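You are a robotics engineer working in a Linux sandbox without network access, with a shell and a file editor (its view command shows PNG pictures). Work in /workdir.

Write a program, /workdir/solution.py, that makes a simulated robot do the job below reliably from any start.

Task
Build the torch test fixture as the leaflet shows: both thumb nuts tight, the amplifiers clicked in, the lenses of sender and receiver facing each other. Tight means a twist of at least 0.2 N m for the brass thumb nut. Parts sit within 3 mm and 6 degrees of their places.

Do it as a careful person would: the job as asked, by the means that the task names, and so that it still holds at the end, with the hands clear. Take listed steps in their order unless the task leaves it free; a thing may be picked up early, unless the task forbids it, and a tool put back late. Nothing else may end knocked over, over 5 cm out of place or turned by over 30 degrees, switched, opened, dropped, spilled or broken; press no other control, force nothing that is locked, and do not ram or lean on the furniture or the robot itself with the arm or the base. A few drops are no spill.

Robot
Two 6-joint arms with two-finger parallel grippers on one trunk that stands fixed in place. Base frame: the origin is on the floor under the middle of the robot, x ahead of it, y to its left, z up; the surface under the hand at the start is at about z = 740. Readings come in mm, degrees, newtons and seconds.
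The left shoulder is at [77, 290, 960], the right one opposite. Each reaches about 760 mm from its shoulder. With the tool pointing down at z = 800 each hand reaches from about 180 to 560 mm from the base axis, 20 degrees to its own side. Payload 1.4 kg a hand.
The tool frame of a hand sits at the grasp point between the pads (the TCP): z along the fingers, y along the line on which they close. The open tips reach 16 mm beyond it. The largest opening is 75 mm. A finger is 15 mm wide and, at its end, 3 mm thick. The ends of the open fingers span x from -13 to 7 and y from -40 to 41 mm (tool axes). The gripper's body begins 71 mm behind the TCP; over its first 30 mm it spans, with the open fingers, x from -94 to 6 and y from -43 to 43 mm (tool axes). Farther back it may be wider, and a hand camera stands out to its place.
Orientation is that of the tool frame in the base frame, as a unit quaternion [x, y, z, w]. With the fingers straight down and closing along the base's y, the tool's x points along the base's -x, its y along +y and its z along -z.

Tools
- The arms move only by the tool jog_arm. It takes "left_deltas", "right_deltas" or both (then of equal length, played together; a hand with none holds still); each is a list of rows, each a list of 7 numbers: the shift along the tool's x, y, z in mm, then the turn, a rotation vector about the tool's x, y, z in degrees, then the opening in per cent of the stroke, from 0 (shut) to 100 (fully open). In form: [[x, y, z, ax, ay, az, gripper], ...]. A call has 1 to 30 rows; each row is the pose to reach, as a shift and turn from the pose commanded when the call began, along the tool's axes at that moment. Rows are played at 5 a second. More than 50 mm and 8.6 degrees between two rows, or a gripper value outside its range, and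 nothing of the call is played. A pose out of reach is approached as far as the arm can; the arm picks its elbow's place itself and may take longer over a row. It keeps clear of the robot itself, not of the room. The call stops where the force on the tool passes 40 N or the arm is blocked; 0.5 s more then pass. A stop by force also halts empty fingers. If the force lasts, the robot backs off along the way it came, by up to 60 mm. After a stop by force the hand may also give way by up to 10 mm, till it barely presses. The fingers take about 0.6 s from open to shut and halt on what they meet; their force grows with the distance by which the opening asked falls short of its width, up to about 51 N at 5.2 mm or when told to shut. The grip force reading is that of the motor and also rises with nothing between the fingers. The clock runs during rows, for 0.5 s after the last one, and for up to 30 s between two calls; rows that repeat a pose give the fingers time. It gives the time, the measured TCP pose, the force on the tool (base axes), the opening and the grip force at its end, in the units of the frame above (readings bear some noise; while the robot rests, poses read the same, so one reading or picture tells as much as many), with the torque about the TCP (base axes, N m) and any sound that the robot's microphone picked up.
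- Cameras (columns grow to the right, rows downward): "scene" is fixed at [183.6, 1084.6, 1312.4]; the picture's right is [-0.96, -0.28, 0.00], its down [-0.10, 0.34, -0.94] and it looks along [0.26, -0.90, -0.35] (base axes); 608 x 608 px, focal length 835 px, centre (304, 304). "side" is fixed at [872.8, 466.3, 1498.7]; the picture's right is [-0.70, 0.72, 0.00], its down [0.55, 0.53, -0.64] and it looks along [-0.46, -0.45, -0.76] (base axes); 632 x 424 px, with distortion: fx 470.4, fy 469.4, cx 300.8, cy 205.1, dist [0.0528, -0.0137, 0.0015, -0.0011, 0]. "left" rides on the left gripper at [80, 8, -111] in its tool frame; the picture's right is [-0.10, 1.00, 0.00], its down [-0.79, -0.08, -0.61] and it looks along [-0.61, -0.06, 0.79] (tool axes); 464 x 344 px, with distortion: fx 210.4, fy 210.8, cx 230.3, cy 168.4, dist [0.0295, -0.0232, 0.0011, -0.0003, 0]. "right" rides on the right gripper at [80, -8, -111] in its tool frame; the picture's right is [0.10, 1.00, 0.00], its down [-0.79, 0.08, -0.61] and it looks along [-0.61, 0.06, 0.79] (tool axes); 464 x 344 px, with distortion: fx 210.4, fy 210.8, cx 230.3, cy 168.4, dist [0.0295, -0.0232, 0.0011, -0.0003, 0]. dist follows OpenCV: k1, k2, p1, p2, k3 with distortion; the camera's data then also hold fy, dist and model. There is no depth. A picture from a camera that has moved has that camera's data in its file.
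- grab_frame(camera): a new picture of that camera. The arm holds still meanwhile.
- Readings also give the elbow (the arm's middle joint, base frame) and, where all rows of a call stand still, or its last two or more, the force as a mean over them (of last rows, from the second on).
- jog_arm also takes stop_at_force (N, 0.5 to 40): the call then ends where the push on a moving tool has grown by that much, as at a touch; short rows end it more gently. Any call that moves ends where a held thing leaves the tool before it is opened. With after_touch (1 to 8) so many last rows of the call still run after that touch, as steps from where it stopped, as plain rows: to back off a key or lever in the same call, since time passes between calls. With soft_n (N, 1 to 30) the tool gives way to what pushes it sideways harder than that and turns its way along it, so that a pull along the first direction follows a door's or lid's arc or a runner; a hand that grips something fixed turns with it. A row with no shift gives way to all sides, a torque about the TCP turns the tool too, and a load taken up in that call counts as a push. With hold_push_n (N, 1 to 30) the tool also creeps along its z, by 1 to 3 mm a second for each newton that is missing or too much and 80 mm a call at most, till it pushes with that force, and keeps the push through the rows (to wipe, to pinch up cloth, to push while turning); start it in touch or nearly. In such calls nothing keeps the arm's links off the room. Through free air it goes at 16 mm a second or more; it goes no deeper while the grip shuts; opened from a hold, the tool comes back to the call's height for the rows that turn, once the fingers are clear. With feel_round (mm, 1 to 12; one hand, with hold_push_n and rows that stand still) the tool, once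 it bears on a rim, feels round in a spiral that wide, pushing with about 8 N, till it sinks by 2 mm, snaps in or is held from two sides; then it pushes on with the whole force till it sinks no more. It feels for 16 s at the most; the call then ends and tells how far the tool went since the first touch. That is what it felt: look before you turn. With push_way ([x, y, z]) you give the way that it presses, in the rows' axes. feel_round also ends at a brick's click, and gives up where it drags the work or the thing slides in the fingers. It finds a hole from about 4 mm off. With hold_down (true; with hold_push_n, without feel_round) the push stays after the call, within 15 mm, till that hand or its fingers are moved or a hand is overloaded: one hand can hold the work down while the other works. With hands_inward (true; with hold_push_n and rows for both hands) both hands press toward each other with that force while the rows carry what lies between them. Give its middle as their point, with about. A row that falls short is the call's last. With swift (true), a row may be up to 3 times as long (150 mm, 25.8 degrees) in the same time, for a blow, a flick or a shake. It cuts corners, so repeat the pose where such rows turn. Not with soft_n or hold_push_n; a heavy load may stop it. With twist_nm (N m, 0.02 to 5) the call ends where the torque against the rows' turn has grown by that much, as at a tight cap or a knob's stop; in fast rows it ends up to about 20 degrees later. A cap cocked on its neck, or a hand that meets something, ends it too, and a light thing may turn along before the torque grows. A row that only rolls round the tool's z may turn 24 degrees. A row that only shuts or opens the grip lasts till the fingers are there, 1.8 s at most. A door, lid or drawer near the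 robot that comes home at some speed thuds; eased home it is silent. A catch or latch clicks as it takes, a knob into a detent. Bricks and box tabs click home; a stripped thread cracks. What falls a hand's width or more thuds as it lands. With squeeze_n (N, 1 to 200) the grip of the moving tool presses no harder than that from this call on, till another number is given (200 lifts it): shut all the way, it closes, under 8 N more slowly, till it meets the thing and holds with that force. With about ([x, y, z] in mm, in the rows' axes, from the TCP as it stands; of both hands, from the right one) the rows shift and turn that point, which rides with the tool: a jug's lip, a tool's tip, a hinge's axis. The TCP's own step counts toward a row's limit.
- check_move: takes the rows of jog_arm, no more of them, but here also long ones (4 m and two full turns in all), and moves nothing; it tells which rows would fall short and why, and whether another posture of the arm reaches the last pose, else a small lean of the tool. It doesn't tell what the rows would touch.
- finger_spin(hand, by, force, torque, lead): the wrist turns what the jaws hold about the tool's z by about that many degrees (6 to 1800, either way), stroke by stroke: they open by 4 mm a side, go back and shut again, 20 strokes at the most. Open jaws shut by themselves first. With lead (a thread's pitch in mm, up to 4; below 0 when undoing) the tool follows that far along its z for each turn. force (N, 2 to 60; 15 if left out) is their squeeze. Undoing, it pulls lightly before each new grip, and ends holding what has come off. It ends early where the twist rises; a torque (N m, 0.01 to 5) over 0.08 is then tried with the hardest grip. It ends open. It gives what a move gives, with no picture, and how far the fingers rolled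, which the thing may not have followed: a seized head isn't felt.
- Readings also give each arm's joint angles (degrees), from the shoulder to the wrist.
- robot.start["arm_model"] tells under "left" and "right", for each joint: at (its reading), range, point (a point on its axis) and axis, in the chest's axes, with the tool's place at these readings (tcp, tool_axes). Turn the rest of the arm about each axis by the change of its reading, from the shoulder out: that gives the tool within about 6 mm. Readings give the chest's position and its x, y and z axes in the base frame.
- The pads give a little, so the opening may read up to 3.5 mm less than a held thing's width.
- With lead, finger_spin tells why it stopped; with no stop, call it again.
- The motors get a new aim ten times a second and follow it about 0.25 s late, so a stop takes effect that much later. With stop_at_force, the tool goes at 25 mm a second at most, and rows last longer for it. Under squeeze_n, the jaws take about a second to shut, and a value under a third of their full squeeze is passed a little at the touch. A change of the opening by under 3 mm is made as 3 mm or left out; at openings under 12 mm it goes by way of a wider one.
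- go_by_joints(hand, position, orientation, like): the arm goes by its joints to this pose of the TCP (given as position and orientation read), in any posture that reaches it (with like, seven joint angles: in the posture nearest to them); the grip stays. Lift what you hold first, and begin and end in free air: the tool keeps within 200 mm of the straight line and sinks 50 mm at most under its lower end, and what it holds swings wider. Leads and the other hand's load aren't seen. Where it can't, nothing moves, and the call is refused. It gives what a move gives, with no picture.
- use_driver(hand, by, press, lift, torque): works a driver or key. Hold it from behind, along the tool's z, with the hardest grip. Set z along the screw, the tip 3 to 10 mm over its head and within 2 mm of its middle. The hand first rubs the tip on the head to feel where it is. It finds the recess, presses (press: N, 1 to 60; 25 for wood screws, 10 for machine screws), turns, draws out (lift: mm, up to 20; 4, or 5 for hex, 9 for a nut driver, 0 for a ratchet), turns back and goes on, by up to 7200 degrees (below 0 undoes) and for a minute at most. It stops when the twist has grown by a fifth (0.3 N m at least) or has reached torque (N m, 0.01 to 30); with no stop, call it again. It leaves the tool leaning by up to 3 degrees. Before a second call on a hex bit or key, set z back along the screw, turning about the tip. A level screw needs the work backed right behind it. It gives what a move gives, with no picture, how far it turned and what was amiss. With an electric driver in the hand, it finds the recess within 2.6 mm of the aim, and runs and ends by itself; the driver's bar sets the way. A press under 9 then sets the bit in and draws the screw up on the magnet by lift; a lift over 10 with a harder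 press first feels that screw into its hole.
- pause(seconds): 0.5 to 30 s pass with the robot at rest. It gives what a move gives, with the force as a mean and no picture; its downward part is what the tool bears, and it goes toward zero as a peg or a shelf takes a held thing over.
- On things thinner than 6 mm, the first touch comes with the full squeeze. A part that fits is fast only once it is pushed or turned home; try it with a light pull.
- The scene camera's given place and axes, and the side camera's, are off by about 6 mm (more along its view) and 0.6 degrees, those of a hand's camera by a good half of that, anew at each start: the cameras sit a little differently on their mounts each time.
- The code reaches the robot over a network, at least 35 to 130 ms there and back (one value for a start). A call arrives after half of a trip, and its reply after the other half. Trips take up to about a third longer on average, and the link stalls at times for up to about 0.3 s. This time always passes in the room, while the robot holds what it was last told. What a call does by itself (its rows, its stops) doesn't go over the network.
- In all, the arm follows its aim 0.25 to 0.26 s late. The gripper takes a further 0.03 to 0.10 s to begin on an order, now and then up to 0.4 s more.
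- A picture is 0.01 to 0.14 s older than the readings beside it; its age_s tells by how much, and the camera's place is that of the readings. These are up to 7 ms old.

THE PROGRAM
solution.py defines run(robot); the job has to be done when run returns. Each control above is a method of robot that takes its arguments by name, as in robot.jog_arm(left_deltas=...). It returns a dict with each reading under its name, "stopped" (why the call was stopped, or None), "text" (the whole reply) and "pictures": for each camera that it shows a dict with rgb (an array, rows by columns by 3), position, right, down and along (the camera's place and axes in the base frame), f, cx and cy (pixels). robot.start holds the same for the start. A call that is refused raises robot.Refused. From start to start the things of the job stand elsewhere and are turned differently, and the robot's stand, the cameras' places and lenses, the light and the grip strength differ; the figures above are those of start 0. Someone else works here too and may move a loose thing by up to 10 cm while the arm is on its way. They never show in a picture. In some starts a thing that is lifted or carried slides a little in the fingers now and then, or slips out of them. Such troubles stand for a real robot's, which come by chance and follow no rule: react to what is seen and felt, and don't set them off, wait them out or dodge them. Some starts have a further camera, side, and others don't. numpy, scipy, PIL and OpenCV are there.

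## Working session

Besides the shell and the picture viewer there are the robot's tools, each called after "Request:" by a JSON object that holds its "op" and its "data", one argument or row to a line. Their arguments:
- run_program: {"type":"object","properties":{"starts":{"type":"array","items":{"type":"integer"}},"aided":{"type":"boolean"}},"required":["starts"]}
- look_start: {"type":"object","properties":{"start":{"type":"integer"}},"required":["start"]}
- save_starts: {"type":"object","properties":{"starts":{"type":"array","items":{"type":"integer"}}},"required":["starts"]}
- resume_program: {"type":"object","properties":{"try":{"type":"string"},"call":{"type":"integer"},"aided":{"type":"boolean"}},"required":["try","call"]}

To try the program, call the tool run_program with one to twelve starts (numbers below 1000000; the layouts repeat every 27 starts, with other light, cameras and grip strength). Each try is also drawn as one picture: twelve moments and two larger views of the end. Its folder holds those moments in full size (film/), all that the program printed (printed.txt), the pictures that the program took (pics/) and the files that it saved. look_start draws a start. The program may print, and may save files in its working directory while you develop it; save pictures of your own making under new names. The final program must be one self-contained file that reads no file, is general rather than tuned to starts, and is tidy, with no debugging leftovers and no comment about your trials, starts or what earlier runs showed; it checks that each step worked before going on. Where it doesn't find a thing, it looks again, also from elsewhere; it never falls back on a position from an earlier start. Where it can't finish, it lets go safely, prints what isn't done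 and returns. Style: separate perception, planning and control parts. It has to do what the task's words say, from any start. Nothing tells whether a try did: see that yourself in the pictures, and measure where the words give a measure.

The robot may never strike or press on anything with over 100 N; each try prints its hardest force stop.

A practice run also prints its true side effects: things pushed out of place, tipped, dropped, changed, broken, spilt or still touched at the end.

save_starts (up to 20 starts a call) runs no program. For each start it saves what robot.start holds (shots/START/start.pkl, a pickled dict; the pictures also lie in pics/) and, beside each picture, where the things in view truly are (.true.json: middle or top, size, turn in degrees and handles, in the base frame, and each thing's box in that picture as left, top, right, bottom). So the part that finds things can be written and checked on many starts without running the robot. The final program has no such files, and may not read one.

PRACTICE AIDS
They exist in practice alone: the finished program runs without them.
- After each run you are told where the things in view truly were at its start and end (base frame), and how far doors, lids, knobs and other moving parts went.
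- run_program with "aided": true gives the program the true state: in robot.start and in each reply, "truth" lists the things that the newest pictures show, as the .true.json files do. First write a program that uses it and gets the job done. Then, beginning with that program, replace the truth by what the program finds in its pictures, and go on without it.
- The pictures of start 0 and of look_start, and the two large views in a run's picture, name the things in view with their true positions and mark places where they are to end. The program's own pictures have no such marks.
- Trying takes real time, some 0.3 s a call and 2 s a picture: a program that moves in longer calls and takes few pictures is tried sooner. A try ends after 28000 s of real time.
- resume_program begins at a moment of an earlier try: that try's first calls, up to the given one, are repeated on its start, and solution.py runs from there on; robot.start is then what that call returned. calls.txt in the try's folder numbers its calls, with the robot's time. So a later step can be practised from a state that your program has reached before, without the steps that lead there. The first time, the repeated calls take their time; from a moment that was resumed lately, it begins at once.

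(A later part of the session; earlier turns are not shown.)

```bash
cd /workdir && ls -la src dev && wc -l src/*.py && cat src/j_skills.py
```

```text
dev:
total 634584
drwxr-xr-x  2 agent agent      4096 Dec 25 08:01 .
drwxr-xr-x 11 agent agent      4096 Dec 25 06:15 ..
-rw-r--r--  1 agent agent 127706992 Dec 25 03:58 V.pkl
-rw-r--r--  1 agent agent  67555688 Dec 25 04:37 V1.pkl
-rw-r--r--  1 agent agent  65303783 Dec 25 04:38 V11.pkl
-rw-r--r--  1 agent agent  65303901 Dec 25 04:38 V12.pkl
-rw-r--r--  1 agent agent  65303806 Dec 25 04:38 V19.pkl
-rw-r--r--  1 agent agent 127707026 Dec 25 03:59 V2.pkl
-rw-r--r--  1 agent agent  65303738 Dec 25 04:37 V6.pkl
-rw-r--r--  1 agent agent  65303774 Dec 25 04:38 V7.pkl
-rw-r--r--  1 agent agent      1366 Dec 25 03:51 a1.py
-rw-r--r--  1 agent agent      2782 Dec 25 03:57 a2.py
-rw-r--r--  1 agent agent      2409 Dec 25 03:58 a3.py
-rw-r--r--  1 agent agent       293 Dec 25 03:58 a4.py
-rw-r--r--  1 agent agent      1271 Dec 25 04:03 a5.py
-rw-r--r--  1 agent agent      2552 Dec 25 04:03 a6.py
-rw-r--r--  1 agent agent      1491 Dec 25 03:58 ba.py
-rw-r--r--  1 agent agent      3904 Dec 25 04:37 ba2.py
-rw-r--r--  1 agent agent    120021 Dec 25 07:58 built.py
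-rw-r--r--  1 agent agent      1961 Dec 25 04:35 cal1.py
-rw-r--r--  1 agent agent       873 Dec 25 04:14 crops.py
-rw-r--r--  1 agent agent      1748 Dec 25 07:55 cs.py
-rw-r--r--  1 agent agent      1097 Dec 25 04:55 d4.py
-rw-r--r--  1 agent agent       936 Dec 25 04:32 dv.py
-rw-r--r--  1 agent agent      2441 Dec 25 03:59 e1.py
-rw-r--r--  1 agent agent      1348 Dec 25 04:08 e2.py
-rw-r--r--  1 agent agent      2189 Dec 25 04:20 e3.py
-rw-r--r--  1 agent agent      2338 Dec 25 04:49 e4.py
-rw-r--r--  1 agent agent      3622 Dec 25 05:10 e5.py
-rw-r--r--  1 agent agent      7921 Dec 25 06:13 e6.py
-rw-r--r--  1 agent agent      1012 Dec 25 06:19 e7.py
-rw-r--r--  1 agent agent       458 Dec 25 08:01 ed.py
-rw-r--r--  1 agent agent      1305 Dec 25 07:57 ev_held.py
-rw-r--r--  1 agent agent      1037 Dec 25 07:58 ev_loc.py
-rw-r--r--  1 agent agent      2041 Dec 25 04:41 fit1.py
-rw-r--r--  1 agent agent      2882 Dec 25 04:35 fit2.py
-rw-r--r--  1 agent agent      1867 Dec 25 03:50 geo.py
-rw-r--r--  1 agent agent      3472 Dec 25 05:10 h0.py
-rwxr-xr-x  1 agent agent       164 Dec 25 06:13 lg.sh
-rw-r--r--  1 agent agent       560 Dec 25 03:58 load.py
-rw-r--r--  1 agent agent      6932 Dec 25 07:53 log1.py
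-rw-r--r--  1 agent agent       964 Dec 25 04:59 m1.py
-rwxr-xr-x  1 agent agent       241 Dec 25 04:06 mk.sh
-rw-r--r--  1 agent agent      5346 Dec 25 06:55 mock.py
-rw-r--r--  1 agent agent      1165 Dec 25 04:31 models.py
-rw-r--r--  1 agent agent      2680 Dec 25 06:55 p1.py
-rw-r--r--  1 agent agent       731 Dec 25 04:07 plot.py
-rw-r--r--  1 agent agent       854 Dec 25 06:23 sv.py
-rw-r--r--  1 agent agent      1273 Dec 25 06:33 t1.py
-rw-r--r--  1 agent agent      3515 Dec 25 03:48 xlib.py

src:
total 148
drwxr-xr-x  2 agent agent  4096 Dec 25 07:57 .
drwxr-xr-x 11 agent agent  4096 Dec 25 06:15 ..
-rw-r--r--  1 agent agent   224 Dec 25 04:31 0_head.py
-rw-r--r--  1 agent agent 10500 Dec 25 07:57 a_geometry.py
-rw-r--r--  1 agent agent  9671 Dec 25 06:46 b_things.py
-rw-r--r--  1 agent agent  9974 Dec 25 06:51 c_arm.py
-rw-r--r--  1 agent agent 15206 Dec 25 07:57 d_vision.py
-rw-r--r--  1 agent agent 15255 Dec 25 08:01 e_find.py
-rw-r--r--  1 agent agent 11113 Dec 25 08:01 f_eyes.py
-rw-r--r--  1 agent agent 15415 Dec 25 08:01 g_plan.py
-rw-r--r--  1 agent agent 10450 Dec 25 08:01 h_control.py
-rw-r--r--  1 agent agent  6751 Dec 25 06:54 i_workplace.py
-rw-r--r--  1 agent agent 12778 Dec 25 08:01 j_skills.py
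-rw-r--r--  1 agent agent  3556 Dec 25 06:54 k_job.py
    10 src/0_head.py
   243 src/a_geometry.py
   164 src/b_things.py
   196 src/c_arm.py
   293 src/d_vision.py
   269 src/e_find.py
   225 src/f_eyes.py
   290 src/g_plan.py
   188 src/h_control.py
   137 src/i_workplace.py
   249 src/j_skills.py
    89 src/k_job.py
  2353 total
# ----------------------------------------------------------------------------
# Control: picking, placing, fitting and fastening
# ----------------------------------------------------------------------------
PECKS = ([(0.0, 0.0)] * 2 + [1.7 * about(2, angle)[:2, 0] for angle in (0, 180, 90, 270)]
         + [3.0 * about(2, angle)[:2, 0] for angle in (45, 225, 135, 315)])
STAND_OFF, SEAT_PLAY = 7.0, 0.7
THREAD_LENGTH, THREAD_PITCH, NUT_TWIST = 6.0, 1.0, 0.28
RUNNING_SQUEEZE, TIGHTENING_SQUEEZE = 22, 40


def is_near(kind, a, b, shift, angle):
    offset, turned = kind.offset(a, b)
    return np.linalg.norm(offset) < shift and turned < angle


def pinched(tool, planned, place):
    """How a part sits in the hand once the pads have centred and squared it; planned is the tool pose aimed at."""
    aimed, in_hand = inverse(tool) @ planned @ pose(PAD_CENTRE), inverse(tool) @ place
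    return pose(aimed[:3, 3] * (1, 0, 1), swing(aimed[:3, 1], EY)) @ pose(-aimed[:3, 3]) @ in_hand


class Hands:
    """The things that a hand does to a part. Each checks its outcome and raises Trouble if that is amiss."""

    def __init__(self, workplace):
        self.place, self.bench, self.eyes, self.arms = workplace, workplace.bench, workplace.eyes, workplace.arms

    def hover_over(self, part, seat):
        """Brings a hand over a part, ready for the grasp that suits the part as it is seen from there."""
        for _ in range(4):
            if part.lead < CLEAR_LEAD:
                self.place.study(part, 3)
            pick, planned = plan_pick(self.arms, self.bench, part, seat), part.pose
            if pick is None:
                raise Trouble(f"no hand can get hold of the {part.kind.name}")
            arm, opening = pick.arm, min(pick.width + FINGER_ROOM, FULL_OPENING)
            self.place.travel(arm, plan_hover(arm, pick.tool, self.place.scene(arm), opening), opening)
            views = self.eyes.look_round(arm)
            sighting = self.eyes.sight(part, [views[0].taken_as_exact()] + views[1:])
            if sighting and sighting.belief > FAIR_BELIEF:
                part.accept(sighting)
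                part.lead = max(part.lead, CLEAR_LEAD * (len(part.views) > 5))
                if is_near(part.kind, planned, part.pose, 5, 9):
                    tools = part.pose @ part.kind.symmetries @ inverse(planned) @ pick.tool
                    return replace(pick, tool=min(tools, key=lambda t: np.linalg.norm(twist_between(t, pick.tool))))
            elif not self.place.confirm(part):
                raise Trouble(f"the {part.kind.name} is not where it was")
        raise Trouble(f"the {part.kind.name} looks different each time")

    @staticmethod
    def close_in(arm, tool):
        """Takes the open fingers from above a tool pose down to it."""
        out = way_out(tool)
        height = (arm.tool[2, 3] - tool[2, 3]) / out[2]
        if height > 36:
            arm.reach(shifted(tool, 28 * out), PAD_CENTRE, 12)
        arm.trim(shifted(tool, (arm.tool[2, 3] - tool[2, 3]) / out[2] * out), PAD_CENTRE, tolerance=2.0, tries=2)
        for _ in range(3):
            arm.reach(tool, PAD_CENTRE)
            error = arm.error(tool, PAD_CENTRE)[:3] @ tool[:3, :3]
            if np.all(np.abs(error) < (2.0, 3.0, 1.8)):
                break
        arm.relax()

    def pick(self, part, seat):
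        """Takes up a part, and returns the arm that holds it."""
        pick = self.hover_over(part, seat)
        arm = pick.arm
        self.close_in(arm, pick.tool)
        tool = arm.tool
        arm.set_grip(0)
        part.views, part.seat, part.fastened = [], None, False
        if not pick.width - 4 < arm.opening < pick.width + 2.5:
            part.lead = 0
            raise Trouble(f"the fingers did not close on the {part.kind.name} as they should")
        arm.held, arm.in_hand, arm.load = part, pinched(tool, pick.tool, part.pose), part.kind.weight
        self.place.withdraw(arm)
        self.check_hold(arm, [self.eyes.look(arm.hand)])
        return arm

    def check_hold(self, arm, views):
        if arm.opening < 5:
            raise Trouble(f"the {arm.held.kind.name} has slipped out of the hand")
        in_hand = self.eyes.sight_held(arm, views)
        if in_hand is not None:
            arm.in_hand, arm.held.pose = in_hand, arm.tool @ in_hand

    def carry(self, arm, home, height):
        """Takes the held part to above a pose and looks; False if it has shifted so far that it needs a new plan."""
        in_hand, base = arm.in_hand, self.bench.base
        tool = shifted(home, height * EZ) @ inverse(in_hand)
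        self.place.travel(arm, plan_hover(arm, tool, self.place.scene(arm), least=12))
        self.check_hold(arm, self.eyes.look_round(arm))
        return is_near(arm.held.kind, in_hand, arm.in_hand, 4, 6) and is_near(PLATE, base, self.bench.base, 4, 2)

    def deliver(self, arm, seat):
        """Takes the held part to its seat, or to a rest on the mat from which it can be taken up better."""
        for _ in range(4):
            plan, goal = plan_place(self.arms, self.bench, arm, seat), self.bench.goal(seat)
            if plan is None:
                break
            home, is_seat = plan
            if self.carry(arm, home, seat.travel if is_seat else 0):
                return self.fit(arm, seat, inverse(goal) @ home) if is_seat else self.set_down(arm, home)
        self.put_aside(arm)

    def put_aside(self, arm):
        home = plan_rest(self.bench, arm)
        if home is None:
            raise Trouble(f"there is no room to put the {arm.held.kind.name} down")
        self.carry(arm, home, 0)
        self.set_down(arm, home)

    def set_down(self, arm, home):
        part, point = arm.held, arm.in_hand[:3, 3]
        tool = home @ inverse(arm.in_hand)
        arm.reach(shifted(tool, 5 * EZ), point)
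        for _ in range(3):
            arm.rise(arm.error(tool, point)[2] - 1.5, point, 2)
            if arm.error(tool, point)[2] > -0.8:
                break
        self.release(arm, pose(np.r_[part.position[:2], home[2, 3]], home[:3, :3]))
        sighting = self.eyes.sight(part, self.eyes.look_round(arm))
        if sighting and sighting.belief > FAIR_BELIEF:
            part.accept(sighting)
        elif not self.place.confirm(part):
            raise Trouble(f"the {part.kind.name} did not stay where it was put down")

    def release(self, arm, place):
        """Opens the fingers as far as there is room, leaving the part at a pose, and withdraws."""
        part, openings = arm.held, np.minimum(arm.opening + np.array([14.0, 11, 8.5, 6.5]), FULL_OPENING)
        gaps = ball_gaps(arm.hand, np.array([arm.tool] * 4), openings, self.bench.shape(part))[:, FINGERS].min(1)
        arm.let_go(openings[np.argmax(gaps > min(gaps.max() - 0.5, 1.5))])
        part.pose = place
        self.place.withdraw(arm)

    def fit(self, arm, seat, symmetry):
        """Works the held part into its seat, lets go, and checks that it sits there."""
        part = arm.held
        for count, offset in enumerate(PECKS):
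            if count and count % 2 == 0:
                self.place.withdraw(arm)
                self.check_hold(arm, self.eyes.look_round(arm))
            home = self.bench.goal(seat) @ symmetry
            mouth = apply(arm.in_hand @ inverse(home), home[:3, 3] + part.kind.bottom * EZ)
            entry = shifted(home @ inverse(arm.in_hand), (*offset, seat.travel))
            if self.peck(arm, entry, mouth) and self.sink(arm, seat, entry, mouth):
                self.release(arm, shifted(home, THREAD_LENGTH * (part.kind is NUT) * EZ))
                return self.check_seat(arm, part, seat)
            arm.relax()
            arm.glide(arm.line((arm.error(entry, mouth)[2] + 5) * EZ, mouth, 99)[-1:], 6)
        part.lead = 0
        self.place.withdraw(arm)
        self.put_aside(arm)
        raise Trouble(f"the {part.kind.name} does not go in")

    @staticmethod
    def peck(arm, entry, mouth):
        """Sets a part's mouth on its seat's and rubs it round there; whether it has sunk in."""
        slope = arm.calibration.jacobian(arm.q, apply(entry, mouth))[:3, 1]
        slope /= slope[2]
        for _ in range(3):
            arm.reach(shifted(entry, STAND_OFF * slope), mouth, 6)
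            error = arm.error(shifted(entry, STAND_OFF * slope), mouth)
            if abs(error[2]) < 2.2 and np.linalg.norm(error[:2]) < 5:
                break
        arm.trim(shifted(entry, -arm.error(entry, mouth)[2] * slope), mouth, span=75 * (arm.held.kind is PLATE))
        arm.rise(arm.error(entry, mouth)[2] - 2, mouth, 2)
        arm.work_down(np.tile(arm.q, (12, 1)), 2.5, mouth, np.linspace(1.5, 3.5, 12))
        return arm.error(entry, mouth)[2] > 2.2

    @staticmethod
    def sink(arm, seat, entry, mouth):
        """Eases a part that has entered its seat down to the bottom; whether it has got far enough to be let go."""
        travel = seat.travel - THREAD_LENGTH * (seat.kind is NUT)
        for force in (3, 4, 6, 8):
            depth = arm.error(entry, mouth)[2]
            way = arm.line(-max(travel - depth, 0.5) * EZ, mouth, 2.5)
            arm.work_down(np.r_[way, np.tile(way[-1], (5, 1))], force, mouth, 1.8)
            gained, depth = arm.error(entry, mouth)[2] - depth, arm.error(entry, mouth)[2]
            if depth > travel - 1.5 or gained < 0.5 and force > 3:
                break
        if depth < min(travel - 2.5, max(0.5 * travel, 6)):
            return False
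        return Hands.click_in(arm, mouth) if seat.kind is AMPLIFIER else True

    @staticmethod
    def click_in(arm, mouth):
        """Lets an amplifier find its feet in its slot, grips it anew and presses until it is heard to click."""
        arm.relax()
        arm.heard = ""
        arm.set_grip(arm.opening + 8)
        arm.set_grip(0)
        for force in (9, 13, 17, 21, 25):
            arm.work_down(np.tile(arm.q, (6, 1)), force, mouth, 1.0)
            arm.held.fastened = "snap" in arm.heard or "click" in arm.heard
            if arm.held.fastened:
                break
        return arm.held.fastened

    def check_seat(self, arm, part, seat):
        """Gives a part its seat if it is seen there, from a second side if need be."""
        def is_seated():
            shift, angle = part.kind.offset(self.bench.goal(seat), part.pose)
            height = THREAD_LENGTH * (part.kind is NUT and not part.fastened)
            return np.linalg.norm(shift[:2]) < 3.5 and -3.5 < shift[2] < height + 2.8 and angle < 5.5

        part.seat, part.views = seat, []
        views, expected = self.eyes.look_round(arm), part.pose
        sighting = self.eyes.sight(part, views)
        if sighting and sighting.belief > LEAST_BELIEF:
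            part.accept(sighting)
        if not (sighting and sighting.belief > LEAST_BELIEF and is_seated()):
            part.pose = expected
            if not self.place.study(part, 3):
                part.lose()
            if part.lost or not is_seated():
                part.seat, part.fastened = None, False
                raise Trouble(f"the {part.kind.name} does not sit in its place")
        goal = self.bench.goal(seat)[:3, 3]
        play = np.clip(0.6 * (part.position - goal)[:2], -SEAT_PLAY, SEAT_PLAY)
        part.pose = pose(np.r_[goal[:2] + play, expected[2, 3]], expected[:3, :3])

    def tighten(self, nut):
        """Runs a nut down its stud in strokes, until it twice in a row resists with the twist asked for."""
        seat, turned, stalls = nut.seat, 0.0, 0
        while not nut.fastened:
            if turned > 360 * (THREAD_LENGTH / THREAD_PITCH + 4):
                raise Trouble("the thumb nut does not come tight")
            stroke, goal = plan_stroke(self.arms, self.bench, nut), self.bench.goal(seat)
            if stroke is None:
                raise Trouble("no hand can turn the thumb nut")
            arm, grasp, first, last = stroke
            opening = NUT.widths[0] + FINGER_ROOM
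            start = pose(nut.position, about(2, first)) @ grasp
            self.place.travel(arm, plan_hover(arm, start, self.place.scene(arm), opening), opening)
            self.eyes.look_round(arm)
            self.close_in(arm, shifted(start, (self.bench.goal(seat) - goal)[:3, 3]))
            for count in range(int(np.ceil(1200 / (first - last)))):
                if count:
                    self.swing_back(arm, nut, grasp, first)
                angle, stalled = self.stroke(arm, nut, min(last + 180, first - 45) if stalls else last - 0, first)
                turned, stalls = turned + angle, stalled * (1 + stalls * (angle < 25))
                nut.fastened = stalls > 1
                if nut.fastened:
                    break
            self.place.withdraw(arm)
            self.check_seat(arm, nut, seat)
```

```bash
cd /workdir && cat src/h_control.py
```

```text
# ----------------------------------------------------------------------------
# Control: moving a soft arm with sticky joints
# ----------------------------------------------------------------------------
ROW_TIME, JOINT_LAG = 0.2, np.array([0.04, 0.04, 0.04, 0.25, 0.25, 0.25])
DROOP = np.array([0, 0.15, 0.25, 0, 0, 0])
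SHAKE = np.array([1.9, 1.9, -1.7, -1.7, 1.45, 1.45, -1.25, -1.25, 1.1, 1.1, 0])
FULL_OPENING, FULL_SQUEEZE = 75.0, 200


class Trouble(Exception):
    """A step did not work out; the message says how."""


class Stopped(Trouble):
    """A move was cut short or refused by the robot."""


class Arm:
    """One arm: its readings, its motors' aim, and what its gripper holds."""

    def __init__(self, robot, hand):
        self.robot, self.hand, self.partner = robot, hand, None
        self.q, self.heading = read_joints(hand, robot.start), np.zeros(6)
        self.aim, self.grip, self.heard = None, FULL_OPENING, ""
        self.held, self.in_hand, self.load, self.sag = None, None, 0.0, np.zeros(6)
        mount = inverse(shifted(tool_at(self.q), foot(hand))) @ View(robot.start["pictures"][hand]).given
        self.calibration = Calibration(pose(foot(hand)), mount)
        self.read(robot.start)

    @property
    def tool(self):
        return self.calibration.tool(self.q, self.heading)

    def read(self, reply):
        q = read_joints(self.hand, reply)
        self.heading = np.where(np.abs(q - self.q) > 0.25, np.sign(q - self.q), self.heading)
        self.q, self.opening, self.moment = q, reply[self.hand + "_opening"], np.array(reply[self.hand + "_moment"])
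        self.angles, self.heard = reply[self.hand + "_joint angles"], self.heard + str(reply.get("heard") or "")
        if self.held:
            self.held.pose = self.tool @ self.in_hand

    def send(self, control, **arguments):
        """Calls one of the robot's controls. After a stop, the aims of both arms are unknown."""
        try:
            reply = getattr(self.robot, control)(**arguments)
        except self.robot.Refused as refusal:
            raise Stopped(f"refused: {refusal}") from None
        self.read(reply)
        self.partner.read(reply)
        if reply["stopped"]:
            self.aim = self.partner.aim = None
            raise Stopped(reply["stopped"])

    def take_aim(self, rise=0.0):
        """Sets the motors' aim to a known posture, where the arm stands or a little above."""
        q = np.clip(joints_for(shifted(tool_at(self.q), rise * EZ)), JOINT_LOW + 1, JOINT_HIGH - 1)
        tool = shifted(tool_at(q), foot(self.hand))
        self.send("go_by_joints", hand=self.hand, position=tool[:3, 3].tolist(), like=self.angles,
                  orientation=Rotation.from_matrix(tool[:3, :3]).as_quat().tolist())
        self.aim = q

    def jog(self, moves, grips, **options):
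        rows = np.c_[moves[:, :3, 3], turn_vector(moves[:, :3, :3]), np.clip(grips / FULL_OPENING, 0, 1) * 100]
        self.grip = grips[-1]
        self.send("jog_arm", **{self.hand + "_deltas": rows.tolist()}, **options)

    def play(self, aims, grips=None, **options):
        """Plays one aim a row, with more rows where a step would be too long."""
        if self.aim is None:
            self.take_aim()
        aims = np.r_[[self.aim], np.clip(aims, JOINT_LOW - 0.5, JOINT_HIGH + 0.5)]
        tools = tool_at(aims)
        steps = twist_between(tools[:-1], tools[1:])
        cuts = 1 + np.maximum(np.linalg.norm(steps[:, :3], axis=1) // 46, np.linalg.norm(steps[:, 3:], axis=1) // 8.2)
        grips = np.repeat(np.broadcast_to(self.grip if grips is None else grips, len(steps)), cuts.astype(int))
        aims = np.concatenate([np.linspace(a, b, int(n) + 1)[1:] for a, b, n in zip(aims, aims[1:], cuts)])
        for chunk in np.array_split(np.arange(len(aims)), (len(aims) + 29) // 30):
            self.jog(inverse(tool_at(self.aim)) @ tool_at(aims[chunk]), grips[chunk], **options)
            self.aim = aims[chunk[-1]]

    def set_grip(self, opening, squeeze=FULL_SQUEEZE):
        self.jog(np.array([pose(), pose()]), np.array([opening, opening], float), squeeze_n=squeeze)

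    def bearing(self, q, force, point):
        """What to add to the aim at a posture for a point of the tool to press down with a force."""
        slopes = self.calibration.jacobian(q, apply(self.calibration.tool(q, 0), point))
        return -force * np.degrees(slopes[2]) / 1000 / STIFFNESS

    def support(self, q):
        """What to add to the aim at a posture for the arm to stay there with its load."""
        return self.sag - DROOP + (self.bearing(q, -self.load, self.in_hand[:3, 3]) if self.load else 0)

    def follow(self, way, grips=None, extra=0.0, **options):
        """Leads the joints along a way, one posture a row, far enough ahead to overcome their friction and lag."""
        steps = np.diff(np.r_[[self.q], way], axis=0)
        leading = way + np.clip(steps / 0.01, -1, 1) * drag(way) + np.array([self.support(q) for q in way]) + extra
        aims = np.r_[leading + steps * JOINT_LAG / ROW_TIME, leading[-1:], [way[-1] + self.support(way[-1]) + extra]]
        self.play(aims, None if grips is None else np.where(np.arange(len(aims)) < len(way) / 2, *grips), **options)

    def glide(self, corners, speed=32.0, grip=None):
        """Moves through corner postures, changing the grip half way; speed is in mm a row."""
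        corners = np.r_[[self.q], corners]
        ways = [eased(a, b, speed) for a, b in zip(corners, corners[1:]) if np.abs(b - a).max() > 0.01]
        self.follow(np.concatenate(ways or [corners[-1:]]), None if grip is None else (self.grip, grip))
        if np.abs(self.q - corners[-1]).max() > 3.5:
            self.settle()
        if np.abs(self.q - corners[-1]).max() > 3.5:
            self.take_aim()
            self.follow(eased(self.q, corners[-1], 6))
        if np.abs(self.q - corners[-1]).max() > 5:
            self.aim = None
            raise Stopped("the arm did not arrive")

    def settle(self):
        """Waits until the joints have stopped creeping."""
        for _ in range(4):
            q = self.q
            self.send("pause", seconds=0.5)
            if np.abs(self.q - q).max() < 0.15:
                break

    def posture_for(self, target, point=np.zeros(3), free=ALL_JOINTS, weights=(1, 1, 1, 1, 1, 1), start=None):
        """The posture that brings the tool, above all a point of it, nearest to a target by some of the joints."""
        q, weights = np.clip(self.q if start is None else start, JOINT_LOW, JOINT_HIGH), np.array(weights, float)
        for _ in range(8):
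            heading = np.where(np.abs(q - self.q) > 0.25, np.sign(q - self.q), self.heading)
            now = self.calibration.tool(q, heading) @ pose(point)
            slopes = self.calibration.jacobian(q, now[:3, 3]) * weights[:, None] * free
            step = np.linalg.solve(slopes.T @ slopes + 1e-4 * np.eye(6),
                                   slopes.T @ (twist_between(now, target @ pose(point)) * weights))
            q = q + step / max(1, np.abs(step).max() / 12)
            free, q = free & (q >= JOINT_LOW) & (q <= JOINT_HIGH), np.clip(q, JOINT_LOW, JOINT_HIGH)
            if np.abs(step).max() < 0.02:
                break
        return q

    def error(self, target, point=np.zeros(3)):
        return twist_between(self.tool @ pose(point), target @ pose(point))

    def reach(self, target, point=np.zeros(3), speed=8.0):
        """Goes a short way to a target. The elbow, which sticks and slips most, stays put unless it is needed."""
        q = self.posture_for(target, point, LIGHT_JOINTS, (1, 1, 1, 0.2, 0.2, 0.5))
        miss = twist_between(self.calibration.tool(q, self.heading) @ pose(point), target @ pose(point))
        self.glide([q if np.linalg.norm(miss) < 2.2 else self.posture_for(target, point)], speed)

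    def rise(self, height, point=np.zeros(3), speed=5.0):
        """Raises or lowers a point of the tool by the shoulder alone."""
        self.glide([self.posture_for(shifted(self.tool, height * EZ), point, SHOULDER, (0, 0, 1, 0, 0, 0))], speed)

    def trim(self, target, point=np.zeros(3), tolerance=0.6, span=0.0, tries=3):
        """Brings a point of the tool, and a span either side of it, over its target by shaking the wrist into place."""
        for _ in range(tries):
            error = self.error(target, point)
            if np.hypot(np.linalg.norm(error[:2]), span * np.radians(error[5])) < tolerance:
                break
            q = self.posture_for(target, point, WRIST_JOINTS, (1, 1, 0.02, 0.05, 0.05, 0.3 + span / 57))
            self.play(q + self.support(q) + np.outer(SHAKE, drag(q) * WRIST_JOINTS * np.where(q > self.q, 1, -1)))
            short = np.clip(q - self.q, -1, 1) * WRIST_JOINTS
            self.sag += 0.8 * (short - np.clip(short, -0.15, 0.15)) * bool(self.held)

    def line(self, shift, point, step):
        """Postures that carry a point of the tool along a straight line."""
        start, way, length = self.tool, [self.q], np.linalg.norm(shift)
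        for share in np.linspace(0, 1, int(length / step) + 2)[1:]:
            way.append(self.posture_for(shifted(start, share * shift), point, LIGHT_JOINTS if length < 15 else ALL_JOINTS,
                                        (1, 1, 1, 0.15, 0.15, 0.3), way[-1]))
        return np.array(way[1:])

    def work_down(self, way, force, point, sway, twirl=0.7):
        """Follows a way while pressing down and circling the wrist, which eases a part into its fit."""
        rows, change = np.arange(len(way)), way[-1] - self.q
        circle = np.c_[np.zeros((len(way), 3)), np.cos(rows * np.pi / 2), np.sin(rows * np.pi / 2),
                       twirl * np.cos(rows * np.pi / 3)] * np.reshape(sway, (-1, 1))
        heading = np.where(SHOULDER, 1, np.sign(change) * (np.abs(change) > 0.3) * ~WRIST_JOINTS)
        aims = (way + self.support(way[-1]) + drag(way) * heading
                + np.outer(np.minimum((rows + 1) / 2, 1) * force, self.bearing(way[-1], 1, point)))
        self.play(np.r_[aims + circle, aims[-1:]])

    def relax(self):
        """Takes all push and lift off what the hand touches."""
        self.play([self.q - DROOP])

    def let_go(self, opening):
        self.held, self.load, self.sag = None, 0.0, np.zeros(6)
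        if self.aim is None:
            self.set_grip(opening)
        else:
            self.play(np.tile(self.q - DROOP, (4, 1)), np.repeat([self.grip, opening], 2))
```

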